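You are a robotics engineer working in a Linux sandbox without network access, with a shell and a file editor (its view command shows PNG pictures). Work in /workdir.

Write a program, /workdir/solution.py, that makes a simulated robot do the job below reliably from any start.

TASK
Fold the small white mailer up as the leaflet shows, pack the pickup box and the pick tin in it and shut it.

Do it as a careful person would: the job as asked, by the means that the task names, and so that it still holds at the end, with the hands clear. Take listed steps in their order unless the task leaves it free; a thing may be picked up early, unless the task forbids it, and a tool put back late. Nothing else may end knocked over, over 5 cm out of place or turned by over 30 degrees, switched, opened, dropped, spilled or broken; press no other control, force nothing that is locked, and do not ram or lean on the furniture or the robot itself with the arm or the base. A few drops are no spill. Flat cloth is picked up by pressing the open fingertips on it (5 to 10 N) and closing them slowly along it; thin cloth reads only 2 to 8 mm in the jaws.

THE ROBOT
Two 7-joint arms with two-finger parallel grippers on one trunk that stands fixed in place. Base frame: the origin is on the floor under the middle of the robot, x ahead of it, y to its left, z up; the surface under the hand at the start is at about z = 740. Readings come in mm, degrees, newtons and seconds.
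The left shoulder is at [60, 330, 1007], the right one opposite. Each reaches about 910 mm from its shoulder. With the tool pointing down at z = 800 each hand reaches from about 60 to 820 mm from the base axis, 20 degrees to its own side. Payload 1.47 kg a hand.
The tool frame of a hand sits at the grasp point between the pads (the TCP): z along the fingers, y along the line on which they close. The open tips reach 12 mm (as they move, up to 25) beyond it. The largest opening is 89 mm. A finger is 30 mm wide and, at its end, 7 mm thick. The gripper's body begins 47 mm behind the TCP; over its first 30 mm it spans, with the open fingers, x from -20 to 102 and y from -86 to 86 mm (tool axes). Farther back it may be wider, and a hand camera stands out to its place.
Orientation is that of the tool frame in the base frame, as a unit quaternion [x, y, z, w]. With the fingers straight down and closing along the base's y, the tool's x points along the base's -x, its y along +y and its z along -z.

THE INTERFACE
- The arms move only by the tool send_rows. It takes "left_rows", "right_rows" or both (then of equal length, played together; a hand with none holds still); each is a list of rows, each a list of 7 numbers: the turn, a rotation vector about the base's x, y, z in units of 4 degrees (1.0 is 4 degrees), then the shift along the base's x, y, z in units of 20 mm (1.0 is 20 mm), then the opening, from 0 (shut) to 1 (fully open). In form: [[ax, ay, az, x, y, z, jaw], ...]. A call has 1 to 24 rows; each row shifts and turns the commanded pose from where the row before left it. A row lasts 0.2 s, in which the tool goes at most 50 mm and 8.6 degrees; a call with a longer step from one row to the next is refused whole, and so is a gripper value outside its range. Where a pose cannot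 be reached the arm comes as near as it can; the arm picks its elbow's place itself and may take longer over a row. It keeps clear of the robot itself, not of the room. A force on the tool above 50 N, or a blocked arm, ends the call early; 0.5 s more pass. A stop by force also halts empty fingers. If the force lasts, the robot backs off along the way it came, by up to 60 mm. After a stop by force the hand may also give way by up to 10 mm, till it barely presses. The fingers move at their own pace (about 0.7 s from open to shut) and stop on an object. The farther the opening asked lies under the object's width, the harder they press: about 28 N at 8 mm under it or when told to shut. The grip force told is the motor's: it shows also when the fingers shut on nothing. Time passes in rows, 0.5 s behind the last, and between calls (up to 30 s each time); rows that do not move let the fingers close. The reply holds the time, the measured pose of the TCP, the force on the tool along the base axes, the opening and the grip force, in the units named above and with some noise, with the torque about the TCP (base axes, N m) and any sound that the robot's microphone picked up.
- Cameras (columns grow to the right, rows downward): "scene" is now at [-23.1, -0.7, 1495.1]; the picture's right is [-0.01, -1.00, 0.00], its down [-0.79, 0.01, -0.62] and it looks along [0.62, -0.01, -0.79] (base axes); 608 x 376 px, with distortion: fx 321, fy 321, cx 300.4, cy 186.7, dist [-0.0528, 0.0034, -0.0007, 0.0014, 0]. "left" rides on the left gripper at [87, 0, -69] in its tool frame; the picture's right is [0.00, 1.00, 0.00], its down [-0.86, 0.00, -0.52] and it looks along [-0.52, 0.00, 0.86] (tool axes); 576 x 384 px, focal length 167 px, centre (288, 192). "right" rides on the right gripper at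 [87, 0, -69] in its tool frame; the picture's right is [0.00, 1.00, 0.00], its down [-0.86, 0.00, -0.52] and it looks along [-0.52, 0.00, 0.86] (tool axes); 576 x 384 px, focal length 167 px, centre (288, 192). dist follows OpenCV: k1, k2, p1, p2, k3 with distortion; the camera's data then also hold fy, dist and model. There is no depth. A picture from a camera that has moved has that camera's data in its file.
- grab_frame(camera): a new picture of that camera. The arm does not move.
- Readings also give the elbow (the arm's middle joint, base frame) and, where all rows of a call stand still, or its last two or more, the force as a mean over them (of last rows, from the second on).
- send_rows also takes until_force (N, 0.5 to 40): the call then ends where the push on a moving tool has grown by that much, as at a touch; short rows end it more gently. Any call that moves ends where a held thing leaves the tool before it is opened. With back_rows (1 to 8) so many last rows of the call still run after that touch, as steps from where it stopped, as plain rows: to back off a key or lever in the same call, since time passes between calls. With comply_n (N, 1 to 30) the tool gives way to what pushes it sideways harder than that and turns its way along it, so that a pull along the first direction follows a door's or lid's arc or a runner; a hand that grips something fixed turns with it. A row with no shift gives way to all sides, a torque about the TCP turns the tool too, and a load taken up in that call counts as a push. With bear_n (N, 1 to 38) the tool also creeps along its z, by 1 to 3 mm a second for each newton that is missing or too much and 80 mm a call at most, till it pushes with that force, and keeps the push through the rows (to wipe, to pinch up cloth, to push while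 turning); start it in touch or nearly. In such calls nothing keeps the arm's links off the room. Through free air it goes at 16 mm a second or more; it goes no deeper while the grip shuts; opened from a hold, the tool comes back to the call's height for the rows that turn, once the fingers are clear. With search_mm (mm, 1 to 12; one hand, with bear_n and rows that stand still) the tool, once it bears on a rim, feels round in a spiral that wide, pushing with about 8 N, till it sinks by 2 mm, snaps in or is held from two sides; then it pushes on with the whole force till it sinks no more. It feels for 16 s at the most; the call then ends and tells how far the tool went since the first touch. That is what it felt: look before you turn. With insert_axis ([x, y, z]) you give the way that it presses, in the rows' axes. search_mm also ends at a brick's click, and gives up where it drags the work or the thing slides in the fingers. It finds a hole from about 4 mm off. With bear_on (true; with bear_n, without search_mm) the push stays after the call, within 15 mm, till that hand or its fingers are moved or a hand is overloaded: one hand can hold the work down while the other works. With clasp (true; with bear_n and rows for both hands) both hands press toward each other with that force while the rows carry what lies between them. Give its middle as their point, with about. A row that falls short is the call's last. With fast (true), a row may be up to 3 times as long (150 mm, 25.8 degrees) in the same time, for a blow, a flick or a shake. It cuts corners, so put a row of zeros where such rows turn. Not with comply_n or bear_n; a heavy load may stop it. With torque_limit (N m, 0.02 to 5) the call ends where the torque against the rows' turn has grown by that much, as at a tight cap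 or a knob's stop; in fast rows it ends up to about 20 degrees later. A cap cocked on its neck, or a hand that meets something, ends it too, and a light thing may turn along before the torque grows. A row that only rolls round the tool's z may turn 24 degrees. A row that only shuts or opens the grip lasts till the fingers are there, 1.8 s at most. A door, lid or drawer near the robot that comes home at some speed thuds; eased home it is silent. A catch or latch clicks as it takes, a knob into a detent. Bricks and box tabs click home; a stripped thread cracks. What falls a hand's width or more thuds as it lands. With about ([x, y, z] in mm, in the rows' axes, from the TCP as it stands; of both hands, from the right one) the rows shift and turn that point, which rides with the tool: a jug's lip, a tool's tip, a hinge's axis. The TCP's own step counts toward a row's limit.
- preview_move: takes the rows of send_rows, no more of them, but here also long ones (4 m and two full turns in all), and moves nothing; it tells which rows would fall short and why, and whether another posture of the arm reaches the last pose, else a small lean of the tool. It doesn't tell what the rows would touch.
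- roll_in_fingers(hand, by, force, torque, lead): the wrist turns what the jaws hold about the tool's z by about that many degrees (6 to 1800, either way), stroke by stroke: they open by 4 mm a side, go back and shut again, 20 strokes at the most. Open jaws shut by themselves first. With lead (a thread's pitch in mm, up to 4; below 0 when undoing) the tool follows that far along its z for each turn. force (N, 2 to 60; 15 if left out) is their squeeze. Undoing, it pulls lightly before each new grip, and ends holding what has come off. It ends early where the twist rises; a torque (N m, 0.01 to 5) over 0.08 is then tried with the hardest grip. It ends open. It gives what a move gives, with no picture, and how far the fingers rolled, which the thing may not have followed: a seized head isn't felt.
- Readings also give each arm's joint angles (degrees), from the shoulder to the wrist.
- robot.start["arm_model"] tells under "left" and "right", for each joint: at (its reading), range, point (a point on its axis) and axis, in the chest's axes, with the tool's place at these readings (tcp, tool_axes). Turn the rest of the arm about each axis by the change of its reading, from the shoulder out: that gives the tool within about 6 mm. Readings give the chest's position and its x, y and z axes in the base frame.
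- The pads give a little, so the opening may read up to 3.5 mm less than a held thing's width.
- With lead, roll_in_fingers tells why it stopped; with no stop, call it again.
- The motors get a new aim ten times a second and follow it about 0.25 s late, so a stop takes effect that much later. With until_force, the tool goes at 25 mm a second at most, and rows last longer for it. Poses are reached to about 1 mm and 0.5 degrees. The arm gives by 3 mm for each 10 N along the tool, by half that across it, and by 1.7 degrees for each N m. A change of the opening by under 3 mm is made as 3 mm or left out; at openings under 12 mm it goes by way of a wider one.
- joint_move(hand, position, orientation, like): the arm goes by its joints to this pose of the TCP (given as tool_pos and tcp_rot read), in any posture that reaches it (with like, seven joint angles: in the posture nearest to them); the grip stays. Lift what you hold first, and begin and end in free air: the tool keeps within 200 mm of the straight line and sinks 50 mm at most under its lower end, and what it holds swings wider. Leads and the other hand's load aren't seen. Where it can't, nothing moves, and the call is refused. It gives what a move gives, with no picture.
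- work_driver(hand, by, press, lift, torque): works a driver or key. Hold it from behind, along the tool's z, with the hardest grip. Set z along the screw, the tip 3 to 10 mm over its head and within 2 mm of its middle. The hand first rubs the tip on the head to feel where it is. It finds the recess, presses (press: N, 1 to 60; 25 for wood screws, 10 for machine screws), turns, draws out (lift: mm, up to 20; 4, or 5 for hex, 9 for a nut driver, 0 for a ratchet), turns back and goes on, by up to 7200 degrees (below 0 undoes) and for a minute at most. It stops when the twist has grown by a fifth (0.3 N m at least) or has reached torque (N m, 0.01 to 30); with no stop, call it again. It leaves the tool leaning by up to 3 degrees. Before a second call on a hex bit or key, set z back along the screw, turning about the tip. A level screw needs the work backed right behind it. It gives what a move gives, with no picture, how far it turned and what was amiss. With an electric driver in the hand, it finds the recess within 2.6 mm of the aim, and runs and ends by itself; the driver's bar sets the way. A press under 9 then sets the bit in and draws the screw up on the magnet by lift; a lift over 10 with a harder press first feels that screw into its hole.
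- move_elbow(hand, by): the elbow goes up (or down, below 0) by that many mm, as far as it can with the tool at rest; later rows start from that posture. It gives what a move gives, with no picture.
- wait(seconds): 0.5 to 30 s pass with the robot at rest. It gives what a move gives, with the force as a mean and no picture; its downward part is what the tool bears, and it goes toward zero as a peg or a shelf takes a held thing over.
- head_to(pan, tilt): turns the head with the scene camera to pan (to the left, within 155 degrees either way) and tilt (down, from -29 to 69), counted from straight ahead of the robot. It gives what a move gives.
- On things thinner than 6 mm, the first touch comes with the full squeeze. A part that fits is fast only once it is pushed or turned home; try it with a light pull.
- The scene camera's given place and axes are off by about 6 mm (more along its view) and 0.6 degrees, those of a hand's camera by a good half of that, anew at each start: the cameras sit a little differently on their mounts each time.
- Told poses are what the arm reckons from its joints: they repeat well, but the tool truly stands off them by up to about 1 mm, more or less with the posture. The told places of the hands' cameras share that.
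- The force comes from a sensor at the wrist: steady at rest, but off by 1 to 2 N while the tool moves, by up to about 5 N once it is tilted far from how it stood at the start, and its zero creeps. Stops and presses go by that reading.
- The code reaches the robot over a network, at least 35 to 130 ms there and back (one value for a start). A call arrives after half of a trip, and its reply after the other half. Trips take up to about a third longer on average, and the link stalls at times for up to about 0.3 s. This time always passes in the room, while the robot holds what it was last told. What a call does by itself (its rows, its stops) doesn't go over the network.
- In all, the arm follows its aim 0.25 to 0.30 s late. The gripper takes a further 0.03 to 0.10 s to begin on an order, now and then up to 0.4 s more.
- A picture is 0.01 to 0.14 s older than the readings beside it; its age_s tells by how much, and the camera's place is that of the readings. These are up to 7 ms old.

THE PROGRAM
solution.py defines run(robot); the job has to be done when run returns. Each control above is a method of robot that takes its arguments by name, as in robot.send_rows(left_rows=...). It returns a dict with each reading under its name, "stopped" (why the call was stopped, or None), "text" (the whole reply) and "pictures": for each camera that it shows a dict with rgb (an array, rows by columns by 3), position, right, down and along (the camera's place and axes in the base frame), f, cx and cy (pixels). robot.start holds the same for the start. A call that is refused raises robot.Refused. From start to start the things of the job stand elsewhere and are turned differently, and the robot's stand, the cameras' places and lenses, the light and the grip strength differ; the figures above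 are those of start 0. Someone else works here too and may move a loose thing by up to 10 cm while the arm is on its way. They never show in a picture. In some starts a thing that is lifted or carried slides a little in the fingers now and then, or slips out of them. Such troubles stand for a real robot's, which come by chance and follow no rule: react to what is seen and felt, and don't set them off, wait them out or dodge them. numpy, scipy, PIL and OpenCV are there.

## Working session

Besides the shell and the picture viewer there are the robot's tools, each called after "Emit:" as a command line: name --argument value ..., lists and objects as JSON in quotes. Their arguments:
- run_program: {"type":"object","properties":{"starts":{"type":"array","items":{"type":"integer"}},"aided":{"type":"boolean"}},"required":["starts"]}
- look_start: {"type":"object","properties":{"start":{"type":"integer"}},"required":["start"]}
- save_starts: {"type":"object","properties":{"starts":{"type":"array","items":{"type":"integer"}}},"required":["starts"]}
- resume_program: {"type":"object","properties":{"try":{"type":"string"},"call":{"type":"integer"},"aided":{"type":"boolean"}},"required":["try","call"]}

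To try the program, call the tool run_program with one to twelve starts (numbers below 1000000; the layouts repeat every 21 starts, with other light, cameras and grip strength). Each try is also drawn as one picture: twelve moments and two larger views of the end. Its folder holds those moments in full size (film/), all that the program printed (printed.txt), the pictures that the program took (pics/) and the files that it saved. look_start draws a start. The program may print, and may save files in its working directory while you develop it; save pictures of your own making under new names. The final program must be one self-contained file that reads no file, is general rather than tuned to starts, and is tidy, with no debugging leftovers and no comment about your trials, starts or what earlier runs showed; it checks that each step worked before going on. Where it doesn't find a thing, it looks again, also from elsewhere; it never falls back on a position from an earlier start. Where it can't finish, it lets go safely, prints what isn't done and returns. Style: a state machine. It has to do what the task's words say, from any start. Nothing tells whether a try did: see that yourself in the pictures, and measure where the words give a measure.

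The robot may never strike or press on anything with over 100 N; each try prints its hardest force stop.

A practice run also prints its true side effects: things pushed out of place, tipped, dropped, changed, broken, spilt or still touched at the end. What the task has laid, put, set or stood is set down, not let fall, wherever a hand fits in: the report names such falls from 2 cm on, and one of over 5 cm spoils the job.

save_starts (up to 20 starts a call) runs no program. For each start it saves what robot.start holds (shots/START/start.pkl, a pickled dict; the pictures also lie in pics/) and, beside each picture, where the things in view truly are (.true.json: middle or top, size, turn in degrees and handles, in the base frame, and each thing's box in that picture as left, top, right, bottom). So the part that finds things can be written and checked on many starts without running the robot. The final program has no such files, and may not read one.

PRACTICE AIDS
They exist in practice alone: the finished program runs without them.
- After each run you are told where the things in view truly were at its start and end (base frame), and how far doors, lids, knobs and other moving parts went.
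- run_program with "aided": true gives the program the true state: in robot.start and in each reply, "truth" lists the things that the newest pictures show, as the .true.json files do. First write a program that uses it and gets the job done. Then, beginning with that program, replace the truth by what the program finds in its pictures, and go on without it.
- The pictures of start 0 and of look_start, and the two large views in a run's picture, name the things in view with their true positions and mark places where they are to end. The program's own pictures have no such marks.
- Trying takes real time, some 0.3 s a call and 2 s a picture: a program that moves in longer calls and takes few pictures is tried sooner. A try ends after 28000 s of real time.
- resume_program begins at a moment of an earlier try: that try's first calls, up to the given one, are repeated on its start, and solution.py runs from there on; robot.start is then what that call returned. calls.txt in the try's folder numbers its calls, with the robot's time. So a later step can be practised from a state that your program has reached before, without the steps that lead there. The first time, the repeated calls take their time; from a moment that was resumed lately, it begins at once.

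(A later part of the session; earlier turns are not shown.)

```bash
cd /workdir && wc -l src/*.py && cat src/p1_base.py src/p2_arms.py
```

```text
  172 src/p1_base.py
  264 src/p2_arms.py
  228 src/p3_eyes.py
  112 src/p4_plan.py
  774 src/p5_job.py
 1550 total
"""Folds the small white mailer as its leaflet shows, packs the pickup box and the pick tin, and shuts it.

Lengths are in mm, angles in degrees, forces in N. Most moves are written in the mailer's frame: its origin
lies on the table under the middle of the base, u (x) points to the lid, v (y) to the left and z up;
w is the distance from the middle toward the side that is being worked on.
"""
import math
import re
from collections import Counter
from dataclasses import dataclass
from enum import Enum, auto
from typing import NamedTuple

import cv2
import numpy as np
from scipy.optimize import least_squares
from scipy.spatial.transform import Rotation

TABLE = 740.0
X, Y, Z = np.eye(3)
LEFT, RIGHT = 1, -1
HANDS = (LEFT, RIGHT)
NAME = {LEFT: "left", RIGHT: "right"}


class Setback(Exception):
    """A step did not work out."""


def require(condition, complaint):
    if not condition:
        raise Setback(complaint)


# ---------------------------------------------------------------- geometry

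def vec(*values):
    return np.array(values, float)


def unit(v):
    return np.asarray(v, float) / np.linalg.norm(v)


def sind(angle):
    return math.sin(math.radians(angle))


def cosd(angle):
    return math.cos(math.radians(angle))


def wrap(angle, period=360):
    return (angle + period / 2) % period - period / 2


def heading(angle):
    return vec(cosd(angle), sind(angle), 0)


def turn(axis, angle):
    return cv2.Rodrigues(unit(axis) * math.radians(angle))[0]


class Place(NamedTuple):
    """A frame that lies on the table."""
    x: float
    y: float
    yaw: float = 0.0

    @property
    def axes(self):
        return turn(Z, self.yaw)

    def to_base(self, points):
        return np.asarray(points, float) @ self.axes.T + vec(self.x, self.y, TABLE)

    def to_local(self, points):
        return (np.asarray(points, float) - vec(self.x, self.y, TABLE)) @ self.axes

    def toward(self, other, share):
        return Place(self.x + share * (other.x - self.x), self.y + share * (other.y - self.y),
                     self.yaw + share * wrap(other.yaw - self.yaw))

    def distance(self, other):
        return math.hypot(other.x - self.x, other.y - self.y)


# ---------------------------------------------------------------- the things

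CARD = 3.0
RIM = 62.0


def mailer_cut():
    """The blank's panels: name -> (parent, point on the crease, direction of the crease, outline when flat)."""
    def across(half):
        return half + [(u, -v) for u, v in reversed(half)]

    cut = {
        "base": (None, None, None, across([(-54, 88.2), (54, 88.2)])),
        "front": ("base", (-54, 0), Y, across([(-101.5, 0.1), (-104.5, 8), (-112.4, 11), (-112.4, 85), (-54, 85)])),
        "back": ("base", (54, 0), -Y, across([(54, 85), (113.2, 85)])),
        "lid": ("back", (113.2, 0), -Y, across([(113.2, 77.2), (218, 77.2)])),
        "flap": ("lid", (218, 0), -Y, across([(218, 72), (253.5, 72), (264.5, 65.5), (270, 54)])),
    }
    ear = [(56.5, 85), (110, 85), (109.5, 108), (95.3, 134.5), (56.5, 134.5)]
    wing = [(115, 77.2), (118, 87.5), (124, 98.5), (134, 109), (147, 119.5), (159, 126.5), (193, 126.5), (211, 77.2)]
    for s in HANDS:
        for name, parent, w, outline in (
                ("front ear", "front", 85, [(-u, v) for u, v in ear]),
                ("back ear", "back", 85, ear),
                ("wing", "lid", 77.2, wing),
                ("outer", "base", 88.2, [(-55.3, 88.2), (55.3, 88.2), (55.3, 147.5), (-55.3, 147.5)]),
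                ("top", ("outer", s), 147.2, [(-51.3, 147.2), (51.3, 147.2), (51.3, 154.1), (-51.3, 154.1)]),
                ("inner", ("top", s), 154.1, [(-51.8, 154.1), (51.8, 154.1), (47.8, 211), (-47.8, 211)])):
            cut[name, s] = (parent, (0, s * w), s * X, [(u, s * v) for u, v in outline])
    return cut


CUT = mailer_cut()


class Face(NamedTuple):
    """A flat face of a thing."""
    corners: np.ndarray
    normal: np.ndarray
    firm: bool = True  # Its edges are known well enough to measure the thing's place by.
    plain: bool = True  # It shows the thing's own tint, not the glow of the table.


def mailer_faces(folds, loose=()):
    """Both faces of each panel, with the creases bent by the angles in folds. Loose panels may stand otherwise."""
    poses, faces = {}, []
    for name, (parent, point, axis, outline) in CUT.items():
        rot, shift, firm = poses.get(parent, (np.eye(3), vec(0, 0, CARD / 2), True))
        if folds.get(name):
            bend, pivot = turn(axis, folds[name]), vec(*point, 0)
            rot, shift = rot @ bend, rot @ (pivot - bend @ pivot) + shift
        firm = firm and name not in loose
        poses[name] = rot, shift, firm
        middle = np.c_[outline, np.zeros(len(outline))] @ rot.T + shift
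        for normal in (rot[:, 2], -rot[:, 2]):
            plain = normal[2] > 0.5 or normal @ (middle.mean(0) - RIM / 2 * Z) < 0
            faces += [Face(middle + side * CARD / 2 * normal, normal, firm, plain) for side in ((1,) if plain else (1, -1))]
    return faces


def prism_faces(outline, bottom, top):
    low, high = (np.c_[outline, np.full(len(outline), z)] for z in (bottom, top))
    return [Face(high, Z)] + [Face(np.array([low[i - 1], low[i], high[i], high[i - 1]]),
                                   unit(np.cross(low[i] - low[i - 1], Z))) for i in range(len(low))]


@dataclass(eq=False)
class Item:
    """A thing to be packed. Its own x runs along the fingers' width, its y across the jaws."""
    name: str
    faces: list
    tint: tuple  # range of its warmth, see View
    mark: str  # the colour that nothing else has
    width: float
    radius: float
    yaws: tuple  # the turns in which it looks different


BOX = Item("pickup box", prism_faces([(46, 21), (-46, 21), (-46, -21), (46, -21)], 0, 19), (-9, -0.25), "teal",
           42, 50, tuple(range(-180, 0, 10)))
TIN = Item("pick tin", prism_faces([25 * heading(a)[:2] for a in range(0, 360, 15)], 8, 16), (0.2, 9), "orange",
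           50, 25, (0,))
CARD_TINT = (-9, -0.2)


# ---------------------------------------------------------------- moving

TIP = 24.0  # from the TCP to the ends of the shut fingers
OPEN = 89.0
JOINT_STIFFNESS = vec(430, 520, 800, 800, 400, 400, 400)  # N m / rad


class Way(NamedTuple):
    """A waypoint: where the ends of the shut fingers are, the tool's axes and the opening. None: as before."""
    tip: object = None
    rot: object = None
    jaw: float = None
    step: float = 40.0  # the longest row
    rows: int = 1  # the fewest rows

    def but(self, **changes):
        return self._replace(**changes)


def tool(along, camera):
    """Tool axes with the fingers along one direction and the camera's side toward another."""
    z = unit(along)
    x = unit(camera - z * np.dot(camera, z))
    return np.column_stack([x, np.cross(z, x), z])


def upright(camera, toward=X, lean=0):
    """Fingers down, with the wrist leaning toward a direction."""
    return turn(np.cross(Z, toward), lean) @ tool(-Z, camera)


def shortfall(jaw):
    """How far the finger ends draw back at this opening."""
    return 54.3 - math.sqrt(55 ** 2 - (jaw / 2 - 8.5) ** 2)


def jaws_at(point, rot, jaw, step=40.0):
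    """The waypoint that has the middle between the open finger ends at this point."""
    return Way(np.asarray(point, float) + shortfall(jaw) * rot[:, 2], rot, jaw, step)


def against(point, normal, rot, step=40.0):
    """The waypoint at which the shut fingers rest at this point on a face with this normal."""
    a, b = rot[:, 0] @ normal, rot[:, 1] @ normal
    offset = 15 * math.tanh(5 * a) * rot[:, 0] + 7 * math.tanh(5 * b) * rot[:, 1]
    return Way(point + offset + normal * (15 * abs(a) + 7 * abs(b) - offset @ normal), rot, 0, step)


class Chain:
    """The kinematics of one arm in the base frame."""

    def __init__(self, start, hand):
        model, origin, axes = start["arm_model"][NAME[hand]], start["chest position"], np.array(start["chest axes"])
        self.zero, self.range = np.array(model["at"]), np.array(model["range"])
        self.points, self.axes = np.array(model["point"]) @ axes + origin, np.array(model["axis"]) @ axes
        self.tcp = np.array(model["tcp"]) @ axes + origin
        self.rot = Rotation.from_matrix((np.array(model["tool_axes"]) @ axes).T).as_matrix()
        self.hand = hand

    def forward(self, joints):
        """The TCP, the tool's axes, and a point on each joint's axis and its direction."""
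        rot, shift, points, axes = np.eye(3), np.zeros(3), np.zeros((7, 3)), np.zeros((7, 3))
        for i in range(7):
            points[i], axes[i] = rot @ self.points[i] + shift, rot @ self.axes[i]
            bend = turn(axes[i], joints[i] - self.zero[i])
            rot, shift = bend @ rot, bend @ (shift - points[i]) + points[i]
        return rot @ self.tcp + shift, rot @ self.rot, points, axes

    def posture(self, tcp, rot):
        """Joint angles for this pose with the elbow up and the wrist unflipped."""
        camera = self.hand * math.degrees(math.atan2(rot[1, 0], rot[0, 0]))
        wanted = vec(0, 20, 15, 110, 0, 50, wrap(camera + 35) - 15)
        joints = wanted.copy()
        for k in range(60):
            at, axes_now, points, axes = self.forward(joints)
            error = np.r_[(tcp - at) / 300, cv2.Rodrigues(rot @ axes_now.T)[0].ravel()]
            jacobian = np.vstack([np.cross(axes, at - points).T / 300, axes.T])
            inverse = jacobian.T @ np.linalg.inv(jacobian @ jacobian.T + 1e-3 * np.eye(6))
            change = inverse @ error + (k < 45) * 0.3 * (np.eye(7) - inverse @ jacobian) @ np.radians(wanted - joints)
            joints += np.degrees(change * min(1, 0.4 / (np.abs(change).max() + 1e-9)))
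            joints = np.clip(joints, self.range[:, 0] + 2, self.range[:, 1] - 2)
        return joints


class Arms:
    """Moves both arms along waypoints that are given in a frame on the table."""

    def __init__(self, robot):
        self.robot, self.reply = robot, robot.start
        self.frame = Place(0, 0)
        self.chains = {hand: Chain(robot.start, hand) for hand in HANDS}
        self.ordered = {hand: self.measured(hand) for hand in HANDS}
        self.jaws = {hand: self.width(hand) for hand in HANDS}
        self.clicks = 0
        self.adrift = set()  # hands whose commanded pose is known only roughly, since they were stopped under load

    def reading(self, hand, name):
        return np.asarray(self.reply[f"{NAME[hand]}_{name}"], float)

    def measured(self, hand):
        return self.reading(hand, "tool_pos"), Rotation.from_quat(self.reading(hand, "tcp_rot")).as_matrix()

    def width(self, hand):
        return float(self.reading(hand, "width"))

    def force(self, hand):
        return self.reading(hand, "contact_force") @ self.frame.axes

    def local(self, tcp, rot):
        return self.frame.to_local(tcp + TIP * rot[:, 2]), self.frame.axes.T @ rot

    def in_base(self, way):
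        rot = self.frame.axes @ way.rot
        return self.frame.to_base(way.tip) - TIP * rot[:, 2], rot

    def aim(self, hand):
        """The waypoint that the hand was last sent to."""
        return Way(*self.local(*self.ordered[hand]), self.jaws[hand])

    def tip(self, hand):
        """Where the hand's finger ends are."""
        return self.local(*self.measured(hand))[0]

    def give(self, hand, force):
        """How far the arm gives way to this force on the finger ends."""
        tcp, rot, points, axes = self.chains[hand].forward(self.reading(hand, "joint angles"))
        jacobian = (np.cross(axes, tcp + TIP * rot[:, 2] - points) @ self.frame.axes).T / 1000
        return 1000 * (jacobian / JOINT_STIFFNESS) @ jacobian.T @ force

    def rows_for(self, routes):
        """Cuts the hands' routes into rows that keep step with each other."""
        now, rows = {hand: self.aim(hand) for hand in routes}, []
        for k in range(max(map(len, routes.values()))):
            legs, count = {}, 1
            for hand, route in routes.items():
                way, old = route[k] if k < len(route) else Way(), now[hand]
                new = Way(*(old[i] if way[i] is None else way[i] for i in range(3)))
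                shift, spin = np.asarray(new.tip, float) - old.tip, Rotation.from_matrix(new.rot @ old.rot.T)
                legs[hand], now[hand] = (old, shift, spin.as_rotvec(), new.jaw), new.but(tip=old.tip + shift)
                count = max(count, way.rows, math.ceil(np.linalg.norm(shift) / way.step - 1e-6),
                            math.ceil(math.degrees(spin.magnitude()) / 7 - 1e-6))
            rows += [{hand: Way(old.tip + shift * i / count, cv2.Rodrigues(spin * i / count)[0] @ old.rot, jaw)
                      for hand, (old, shift, spin, jaw) in legs.items()} for i in range(1, count + 1)]
        return rows

    def send(self, rows, **options):
        """Plays up to 24 rows. If they end early, gives the reason, the hand concerned and the rows played."""
        lists, poses = {}, [self.ordered]
        for row in rows:
            poses.append(poses[-1] | {hand: self.in_base(way) for hand, way in row.items()})
            for hand, way in row.items():
                (tcp, rot), (old_tcp, old_rot) = poses[-1][hand], poses[-2][hand]
                spin = np.degrees(Rotation.from_matrix(rot @ old_rot.T).as_rotvec())
                lists.setdefault(f"{NAME[hand]}_rows", []).append(
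                    np.r_[spin / 4, (tcp - old_tcp) / 20, np.clip(way.jaw / OPEN, 0, 1)].tolist())
        self.reply = self.robot.send_rows(**lists, **options)
        text = self.reply["text"]
        self.clicks += text.count("click")
        end = (re.search(r"stopped in row (?P<row>\d+) \((?P<hand>\w+) hand", text)
               or re.search(r"(?P<hand>\w+) hand out of reach.*?row (?P<row>\d+)", text))
        played = int(end["row"]) if end else len(rows)
        self.ordered = poses[played]
        self.jaws.update({hand: way.jaw for hand, way in rows[max(played - 1, 0)].items()})
        if not end and not self.reply["stopped"]:
            return None
        hand = RIGHT if end and end["hand"] == NAME[RIGHT] else LEFT
        if not self.reply["stopped"]:
            reason, halted = "reach", [hand]
        elif "as much as was asked" in text:
            reason, halted = "touch", list(rows[0])
        else:
            reason, halted = "loss" if "held thing" in text else "block", HANDS
        self.ordered.update({hand: self.measured(hand) for hand in halted})
        self.adrift.update(halted)
        return reason, hand, played

    def settle(self, hand):
        """In free air a hand stands where it was sent, which tells its commanded pose again."""
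        if hand in self.adrift:
            self.ordered[hand] = self.measured(hand)
            self.adrift.remove(hand)

    def move(self, routes, holding=False, **options):
        """Takes the hands along their routes (hand -> waypoints). True if until_force ended the move."""
        rows, jolts = self.rows_for(routes), 0
        while rows:
            before = {hand: self.aim(hand) for hand in HANDS}
            bearing = [hand for hand in HANDS if hand not in routes and np.linalg.norm(self.force(hand)) > 8]
            stop = self.send(rows[:24], **options)
            if not stop:
                rows = rows[24:]
                continue
            reason, hand, played = stop
            if reason == "touch":
                return True
            if reason == "reach":
                miss = np.linalg.norm(self.tip(hand) - rows[played - 1][hand].tip)
                require(miss < 25, f"the {NAME[hand]} hand cannot reach that far")
                rows = self.leading_to(rows[played:], {})
                continue
            # The move goes on after a jolt to the hand that holds the mailer down, or when loose card left the jaws.
            jolts += reason == "block"
            require(reason == "loss" or (jolts < 3 and hand in bearing), f"the {NAME[hand]} hand was blocked")
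            require(not holding or hand not in routes, "the thing slipped out of the fingers")
            rows = self.leading_to(rows[max(played - 1 - (reason == "block"), 0):],
                                   {hand: before[hand].but(step=4) for hand in HANDS if hand not in routes})
        for hand in routes:
            if np.linalg.norm(self.tip(hand) - self.aim(hand).tip) > 10 + 1.5 * np.linalg.norm(self.force(hand)):
                self.adrift.add(hand)
                raise Setback(f"the {NAME[hand]} hand fell short of its aim")
        return False

    def leading_to(self, rows, still):
        """These rows, behind those that take the hands at rest back to their places and the others to the first row."""
        if not rows:
            return []
        lead = self.rows_for({hand: [Way()] * len(still) + [way] for hand, way in rows[0].items()}
                             | {hand: [way] for hand, way in still.items()})
        return lead + [lead[-1] | row for row in rows[1:]]

    def go(self, hand, *ways, **options):
        return self.move({hand: ways}, **options)

    def shift(self, hand, by, step=40.0, **options):
        return self.go(hand, Way(self.aim(hand).tip + by, step=step), **options)

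    def unwound(self, hand):
        """The tool's axes after a roll that takes the last joint well away from its ends."""
        joints = self.reading(hand, "joint angles")
        axis = self.chains[hand].forward(joints)[3][6] @ self.frame.axes
        return turn(axis, np.clip(joints[6], -100, 100) - joints[6]) @ self.aim(hand).rot

    def repose(self, hand, way):
        """Takes a hand in free air to this waypoint, by its joints unless its posture is already about right."""
        tcp, rot = self.in_base(way)
        joints = self.chains[hand].posture(tcp, rot)
        if np.abs(joints - self.reading(hand, "joint angles")).max() > 35:
            self.reply = self.robot.joint_move(hand=NAME[hand], position=tcp.tolist(), like=joints.tolist(),
                                               orientation=Rotation.from_matrix(rot).as_quat().tolist())
            self.ordered[hand] = self.measured(hand) if self.reply["stopped"] else (tcp, rot)
            self.adrift.discard(hand)
            require(not self.reply["stopped"], "a hand was blocked")
        else:
            self.go(hand, way)

    def push(self, hand, force, zero, along=np.eye(3), enough=lambda: False):
        """Leans the fingers on what they touch until they exert this force, as far as it lies along these axes."""
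        size = np.linalg.norm(force)
        for _ in range(4):
            missing = along.T @ along @ (force + self.force(hand) - zero)
            if np.linalg.norm(missing) < max(1.2, 0.12 * size) or enough():
                break
            self.shift(hand, self.give(hand, missing * min(1, size / np.linalg.norm(missing))), step=4)
        return (zero - self.force(hand)) @ force / size

    def hold_down(self, hand, point, rot, force, sideways=(0, 0)):
        """Presses the shut fingers down on the card at this point."""
        tip = np.asarray(point, float) + (15 * abs(rot[2, 0]) + 1.5 * abs(rot[2, 1])) * Z
        self.go(hand, Way(tip + 22 * Z, rot, 0), Way(tip + 9 * Z, step=14))
        zero = self.force(hand)
        self.go(hand, Way(tip + 3 * Z), Way(tip - Z, step=2), Way(tip - self.give(hand, force * Z), step=6))
        require(self.push(hand, vec(*sideways, -force), zero) > force / 2 and abs(self.tip(hand)[2] - tip[2]) < 8,
                "the fingers did not come to bear on the mailer")
```

```bash
cd /workdir && cat src/p3_eyes.py src/p4_plan.py
```

```text
# ---------------------------------------------------------------- seeing

FRINGE = 0.4  # pixels by which a colour spreads beyond its edge


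class Chart:
    """A grid over the table's plane; rows run along x and columns along y."""

    def __init__(self, x_range, y_range, cell):
        self.low, self.cell = vec(x_range[0], y_range[0]), cell
        self.x, self.y = np.meshgrid(np.arange(*x_range, cell), np.arange(*y_range, cell), indexing="ij")
        self.points = np.stack([self.x, self.y, np.full(self.x.shape, TABLE)], -1)

    def cells(self, points):
        return ((np.asarray(points)[..., :2] - self.low) / self.cell)[..., ::-1]

    def cover(self, outlines):
        return painted(self.x.shape, [self.cells(outline) for outline in outlines])


def painted(shape, outlines):
    """A mask of the polygons, which are given as (column, row)."""
    mask = np.zeros(shape, np.uint8)
    for outline in outlines:
        cv2.fillPoly(mask, [np.round(np.clip(outline, -5000, 5000) * 16).astype(np.int32)], 1, shift=4)
    return mask


def grown(mask, cells):
    return cv2.dilate(mask, cv2.getStructuringElement(cv2.MORPH_ELLIPSE, (2 * cells + 1, 2 * cells + 1)))


def sampled(image, pixels, outside=np.nan):
    flat = np.asarray(pixels, np.float32).reshape(-1, pixels.shape[-2], 2)
    values = cv2.remap(image.astype(np.float32), flat, None, cv2.INTER_LINEAR, borderValue=outside)
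    return values.reshape(pixels.shape[:-1])


class View:
    """A picture. Its warmth is log(red / blue) less that of the wooden table: card is colder, the tin warmer."""

    def __init__(self, camera, picture, mounts, edge=None):
        self.camera, self.picture, self.mounts = camera, picture, mounts
        self.position = np.asarray(picture["position"], float)
        self.axes = Rotation.from_matrix([picture["right"], picture["down"], picture["along"]]).as_matrix()
        self.rgb = cv2.GaussianBlur(picture["rgb"].astype(np.float32), (0, 0), 0.6) + 2
        self.edge = edge or table_edge(self)
        table = self.project(Chart((self.edge + 15, self.edge + 290), (-450, 450), 6).points)
        self.warmth, self.green = np.log(self.rgb[..., 0] / self.rgb[..., 2]), np.log(self.rgb[..., 1] / self.rgb[..., 0])
        warmth, green, red = (sampled(image, table) for image in (self.warmth, self.green, self.rgb[..., 0]))
        require(np.isfinite(warmth).sum() > 100, "the table is out of the camera's view")
        lit = red > 0.6 * np.nanpercentile(red, 80)
        wood = lit & (np.abs(warmth - np.percentile(warmth[lit], 80)) < 0.12)
        self.warmth -= np.median(warmth[wood])
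        self.green -= np.median(green[wood])
        self.brightness = self.rgb.max(-1) / np.median(red[wood])
        self.dark = (self.brightness < 0.27) & (self.green < 0.55)

    def project(self, points, mount=None):
        """Pixels of points in the base frame; mount tells how the camera sits off its told pose."""
        mount = self.mounts[self.camera] if mount is None else mount
        local = (points - self.position) @ (cv2.Rodrigues(np.radians(mount[3:]))[0] @ self.axes).T + mount[:3]
        depth = np.maximum(local[..., 2], 1)
        x, y = local[..., 0] / depth, local[..., 1] / depth
        lens = self.picture
        if lens.get("dist") is not None:
            k1, k2, p1, p2, k3 = lens["dist"]
            r = np.minimum(x * x + y * y, 3)
            scale = 1 + r * (k1 + r * (k2 + r * k3))
            x, y = (x * scale + 2 * p1 * x * y + p2 * (r + 2 * x * x),
                    y * scale + p1 * (r + 2 * y * y) + 2 * p2 * x * y)
        return np.stack([lens["cx"] - 0.5 + lens["f"] * x, lens["cy"] - 0.5 + lens.get("fy", lens["f"]) * y], -1)

    def tinted(self, tint):
        return (self.warmth > tint[0]) & (self.warmth < tint[1]) & ~self.dark

    def wooden(self):
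        return self.tinted((-0.16, 0.25))

    def marked(self, mark):
        """The pixels in the colour that tells an item from all else on the table."""
        if mark == "teal":
            return (self.green > 0.3) & ~self.dark
        return (self.green < -0.08) & (self.brightness > 0.5)

    def shows_on_card(self, mark, region):
        """Whether a mark is there in a region of white card, on which colours look paler."""
        green = self.green[(region > 0) & ~self.dark]
        return len(green) > 200 and np.mean((green - np.median(green)) * (1 if mark == "teal" else -1) > 0.15) > 0.04

    def spot(self, item, near, span):
        """Where an item lies within span (x, y) of near, and the match. Its shape in the picture depends on its place."""
        for reach in (span, (30, 30)):
            near = self.search(item.faces, item.tint, near, reach, item.yaws, 2.5, item.mark)[0]
        yaws = near.yaw + np.linspace(-8, 8, 9) if len(item.yaws) > 1 else item.yaws
        return self.search(item.faces, item.tint, near, (5, 5), yaws, 2.5 if self.camera == "scene" else 1, item.mark)

    def covering(self, outline):
        """The pixels within a polygon in the base frame, as far as it lies before the camera."""
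        points = np.vstack([np.linspace(a, b, 30) for a, b in zip(outline, np.roll(outline, -1, 0))])
        ahead = points[(points - self.position) @ self.axes[2] > 15]
        return painted(self.dark.shape, [self.project(ahead)] if len(ahead) else [])

    def facing(self, faces, place):
        eye = place.to_local(self.position)
        return sorted((face for face in faces if (eye - face.corners[0]) @ face.normal > 0),
                      key=lambda face: -np.linalg.norm(eye - face.corners.mean(0)))

    def silhouette(self, faces, place):
        return painted(self.dark.shape, [self.project(place.to_base(face.corners)) for face in faces])

    def outline(self, faces, place):
        """Points on the firm edges where the thing's tint ends, and the normals in the picture that point out of it."""
        points, ahead, plain, mask = [], [], [], np.zeros(self.dark.shape)
        for face in self.facing(faces, place):
            mask[self.silhouette([face], place) > 0] = 1 if face.plain else -1
            for a, b in zip(face.corners, np.roll(face.corners, 1, 0)) if face.firm else ():
                count = max(1, round(np.linalg.norm(b - a) / 5))
                points += [a + (b - a) * (k + 0.5) / count for k in range(count)]
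                ahead += [unit(b - a)] * count
                plain += [face.plain] * count
        points = np.array(points)
        pixels = self.project(place.to_base(points))
        along = self.project(place.to_base(points + ahead)) - pixels
        normals = along[:, ::-1] * (1, -1) / (np.linalg.norm(along, axis=1, keepdims=True) + 1e-9)
        plus, minus = (sampled(mask, pixels[:, None] + normals[:, None] * k * vec(2, 3.5, 5)[:, None]) for k in (1, -1))
        outward, inward = ((inside[:, 0] > 0.8) & np.where(plain, np.abs(outside).max(1) < 0.2, outside[:, 0] < -0.8)
                           for inside, outside in ((minus, plus), (plus, minus)))
        keep = outward | inward
        return points[keep], (normals * np.where(outward, 1, -1)[:, None])[keep]

    def edges(self, pixels, normals, tint, span):
        """How far out along each normal the tint gives way to the table: nan where it doesn't, inf where hidden."""
        offsets = np.arange(-span - 2, span + 2.01, 0.5)
        probes = pixels[:, None] + normals[:, None] * offsets[:, None]
        sign = 1 if tint[1] < 0 else -1
        warmth = sampled(self.warmth, probes) * sign
        rise = np.nan_to_num(warmth[:, 6:-2] - warmth[:, 2:-6])
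        rise[~(np.abs(warmth[:, 8:]) < 0.2)] = 0
        best = np.argmax(rise - 0.06 * np.abs(offsets[4:-4]) / span, 1)
        found = np.full(len(pixels), np.nan)
        for i in np.flatnonzero(rise[np.arange(len(best)), best] > 0.12):
            slope = np.diff(warmth[i, best[i]:best[i] + 9])
            if np.isfinite(slope).all():
                found[i] = np.average(offsets[best[i]:best[i] + 8] + 0.25, weights=np.maximum(slope, 0) ** 2) - FRINGE
        near = probes[:, np.abs(offsets) <= 3]
        found[~(sampled(self.dark, near).max(1) < 0.3)] = np.inf
        return found

    def search(self, faces, tint, near, span, yaws, cell=5, mark=None):
        """Where, within span (x, y) of near, a patch of that tint has the thing's shape, and the match (1 at best)."""
        size = max(np.abs(face.corners).max() for face in faces) * 1.2 + 40
        low, high = np.subtract(near[:2], span), np.add(near[:2], span)
        chart = Chart((low[0] - size, high[0] + size), (low[1] - size, high[1] + size), cell)
        stencil = Chart((near.x - size, near.x + size), (near.y - size, near.y + size), cell)
        pixels = self.project(chart.points)
        marked = self.marked(mark) if mark else np.zeros_like(self.dark)
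        patch, table, colour = (sampled(mask, pixels, 0) for mask in (self.tinted(tint) | marked, self.wooden() & ~marked, marked))

        def share(image, mask):
            return cv2.matchTemplate(np.float32(image), np.float32(mask / mask.sum()), cv2.TM_CCORR)

        best = (-1, near)
        for yaw in yaws:
            place = Place(near.x, near.y, yaw)
            shape = stencil.cover([self.shadow(place.to_base(face.corners)) for face in faces])
            match = share(patch, shape & grown(1 - shape, 6)) * share(table, grown(shape, 4) - shape)
            if mark:
                match *= np.minimum(share(colour * (chart.x > self.edge), shape) / 0.15, 1)
            _, score, _, (column, row) = cv2.minMaxLoc(match)
            best = max(best, (score, Place(low[0] + row * cell, low[1] + column * cell, yaw)))
        return best[1], best[0]

    def shadow(self, points):
        """Where the rays through these points meet the table."""
        drop = np.maximum(self.position[2] - points[:, 2:], 20)
        return self.position + (points - self.position) * (self.position[2] - TABLE) / drop


def fit(views, faces, tint, place, calibrate=False):
    """Lays the thing's outline on the edges in the views; gives its place and the share of the outline found there.

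    With calibrate the cameras' mounts are fitted too, and kept if the outline is found.
    """
    mounts = dict(views[0].mounts)
    free = sorted({view.camera for view in views}) if calibrate else []
    spread = np.array([[6, 6, 6, 0.6, 0.6, 0.6] if camera == "scene" else [4, 4, 4, 0.4, 0.4, 0.4]
                       for camera in free]).ravel()
    guess = np.r_[place, np.zeros(len(spread))]

    def unpack(values):
        return Place(*values[:3]), mounts | {camera: values[3 + 6 * i:9 + 6 * i] for i, camera in enumerate(free)}

    def misfit(values, marks):
        at, fitted = unpack(values)
        errors = [((view.project(at.to_base(points), fitted[view.camera]) - pixels) * normals).sum(1)
                  for view, points, pixels, normals in marks]
        return np.concatenate(errors + [values[3:] / spread * 0.5, (values[:3] - place) * 0.01])

    outlines = [view.outline(faces, place) for view in views]
    for span in (12, 8, 4, 3, 2):
        at, fitted = unpack(guess)
        marks, visible = [], 0
        for view, (points, normals) in zip(views, outlines):
            if len(points):
                pixels = view.project(at.to_base(points), fitted[view.camera])
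                found = view.edges(pixels, normals, tint, span / 2 + 1 if view.camera == "scene" else span)
                good = np.isfinite(found)
                marks.append((view, points[good], (pixels + normals * np.nan_to_num(found, posinf=0)[:, None])[good],
                              normals[good]))
                visible += np.sum(~np.isinf(found))
        if sum(len(mark[1]) for mark in marks) < 12:
            return place, 0.0
        guess = least_squares(misfit, guess, loss="cauchy", f_scale=span / 4, args=(marks,), max_nfev=15).x
    share = np.sum(np.abs(misfit(guess, marks)[:-3 - len(spread)]) < 1.3) / visible
    at, fitted = unpack(guess)
    if calibrate and share > 0.6:
        views[0].mounts.update(fitted)
    return at, share


def table_edge(view):
    """The x of the table's front edge, where the bright top begins."""
    chart = Chart((250, 620), (-350, 350), 2)
    red = sampled(view.rgb[..., 0], view.project(chart.points))
    return chart.x[2 + np.argmax(np.nanmedian(red[4:] - red[:-4], 1)), 0]


# ---------------------------------------------------------------- where to work

def rectangle(u0, u1, v0, v1):
    return np.array([(u0, v0, 0), (u1, v0, 0), (u1, v1, 0), (u0, v1, 0)], float)


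# The room that the mailer and the fingers take on the table, and that the hands take above it.
SIDE_WALLS = rectangle(-56, 56, -213, 213)
BLANK = [SIDE_WALLS, rectangle(-113, 212, -130, 130), rectangle(212, 270, -72, 72)]
ROOM_TURNED = BLANK + [rectangle(270, 345, -25, 25), rectangle(-170, -112, -70, 50), rectangle(-100, 100, -160, 160)]
ROOM_SQUARE = [SIDE_WALLS, rectangle(-125, 190, -200, 200), rectangle(-22, 22, -250, 250)]
AIR_TURNED = [rectangle(270, 380, -40, 60), rectangle(-120, -30, 100, 180), rectangle(-330, -112, -70, 60)]
AIR_SQUARE = [rectangle(-60, 125, -340, 340)]

TURNED_YAW = -80  # With the lid pointing to the right, its far edge is within reach.
SHOULDERS = {hand: vec(60, 330 * hand) for hand in HANDS}


class Slide(NamedTuple):
    """A move of the flat blank with a finger in each of two opposite inner corners of its outline."""
    start: Place
    end: Place
    corners: dict


class Layout:
    """The table with what stands on it, and the places chosen for the work."""

    def __init__(self, view, edge, blank, items):
        self.edge, self.blank = edge, blank
        self.chart = Chart((edge + 15, edge + 520), (-680, 680), 4)
        wood = sampled(view.wooden(), view.project(self.chart.points), 0) > 0.5
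        known = self.chart.cover([blank.to_base(outline) for outline in BLANK] + [
            view.shadow(place.to_base(face.corners)) for item, place in items.items() for face in item.faces])
        self.taken = cv2.morphologyEx(np.uint8(~wood & (grown(known, 4) == 0)), cv2.MORPH_OPEN, np.ones((4, 4)))
        self.free = cv2.distanceTransform(1 - self.taken, cv2.DIST_L2, 5) * self.chart.cell
        self.turned, self.square = min(self.choices(), key=lambda places: self.cost(*places, items))

    def choices(self):
        turned_x, square_x = (float(np.clip(500, self.edge + least, self.edge + most))
                              for least, most in ((78, 115), (60, 140)))
        for y in range(-60, 121, 15):
            if y < 0 or np.linalg.norm((turned_x, y) - SHOULDERS[RIGHT]) < 610:
                yield from ((Place(turned_x, y, TURNED_YAW), Place(square_x, square_y)) for square_y in (-25, 0, 25))

    def cost(self, turned, square, items):
        room = self.room(self.blank, turned, square)
        air = self.swept(AIR_TURNED, turned) | self.swept(AIR_SQUARE, square)
        crowding = np.maximum(20 - self.free[(room | air) > 0], 0).sum() / 20
        in_way = sum(self.overlaps(room, item, place) for item, place in items.items())
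        return crowding + 12 * in_way + 0.15 * abs(square.y) + 0.05 * abs(turned.y - 30)

    def swept(self, outlines, start, end=None):
        places = [start.toward(end, share) for share in np.linspace(0, 1, 12)] if end else [start]
        return self.chart.cover([place.to_base(outline) for place in places for outline in outlines])

    def room(self, flat, turned, square):
        """The room needed from now on; flat and turned are None once the mailer has left these places."""
        room = self.swept(ROOM_SQUARE, square)
        if turned:
            room |= self.swept(ROOM_TURNED, turned) | self.swept([SIDE_WALLS], turned, square)
        if flat:
            room |= self.swept(BLANK, flat, turned)
        return room

    def footprint(self, item, place):
        return self.chart.cover([place.to_base(item.faces[0].corners)])

    def overlaps(self, room, item, place):
        return bool((grown(self.footprint(item, place), 1) & room).any())

    def spot_for(self, item, place, hand, room):
        """The nearest place for an item that is clear of this room and leaves space for the hand."""
        clear = cv2.distanceTransform(1 - room, cv2.DIST_L2, 5) * self.chart.cell
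        x, y = self.chart.x, self.chart.y
        good = ((clear > item.radius + 20) & (self.free > item.radius + 45) & (x > self.edge + 70)
                & (np.hypot(x - SHOULDERS[hand][0], y - SHOULDERS[hand][1]) < 660) & (hand * y > 0))
        require(good.any(), f"there is no room for the {item.name}")
        nearest = np.argmin(np.where(good, np.hypot(x - place.x, y - place.y), np.inf))
        return Place(x.flat[nearest], y.flat[nearest], place.yaw)

    def strain(self, slide):
        """By how much a slide comes too near to the limits of the table or the arms."""
        places = [slide.start.toward(slide.end, share) for share in np.linspace(0, 1, 7)]
        paths = {hand: np.array([place.to_base(slide.corners[hand])[:2] for place in places]) for hand in HANDS}
        worst = max(paths[RIGHT][:, 1] - paths[LEFT][:, 1] - 10)
        for hand, path in paths.items():
            # A finger may slide off the table's edge, but would catch on it on the way back.
            catching = np.minimum(self.edge + 8 - path[:-1, 0], 5 * (path[-1, 0] - path[:-1, 0]))
            worst = max(worst, *catching, *(np.linalg.norm(path - SHOULDERS[hand], axis=1) - 700))
        return worst

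    def best_slide(self, start, end):
        slides = [Slide(start, end, {hand: hand * vec(u, v, 0) for hand in HANDS})
                  for v in (140, -140) for u in (-71, 71)]
        return min(slides, key=self.strain)

    def next_slide(self, start):
        """A slide to the turned place, or to a place on the way if no pair of corners serves all along."""
        direct = self.best_slide(start, self.turned)
        if self.strain(direct) <= 0:
            return direct
        stops = [Place(self.edge + x, start.toward(self.turned, 0.5).y, start.toward(self.turned, share).yaw)
                 for x in range(110, 201, 15) for share in (0, 0.25, 0.5, 0.75, 1)]

        def worst(slide):
            return max(self.strain(slide), self.strain(self.best_slide(slide.end, self.turned)))

        first = min((self.best_slide(start, stop) for stop in stops), key=worst)
        return first if worst(first) < self.strain(direct) - 5 else direct
```

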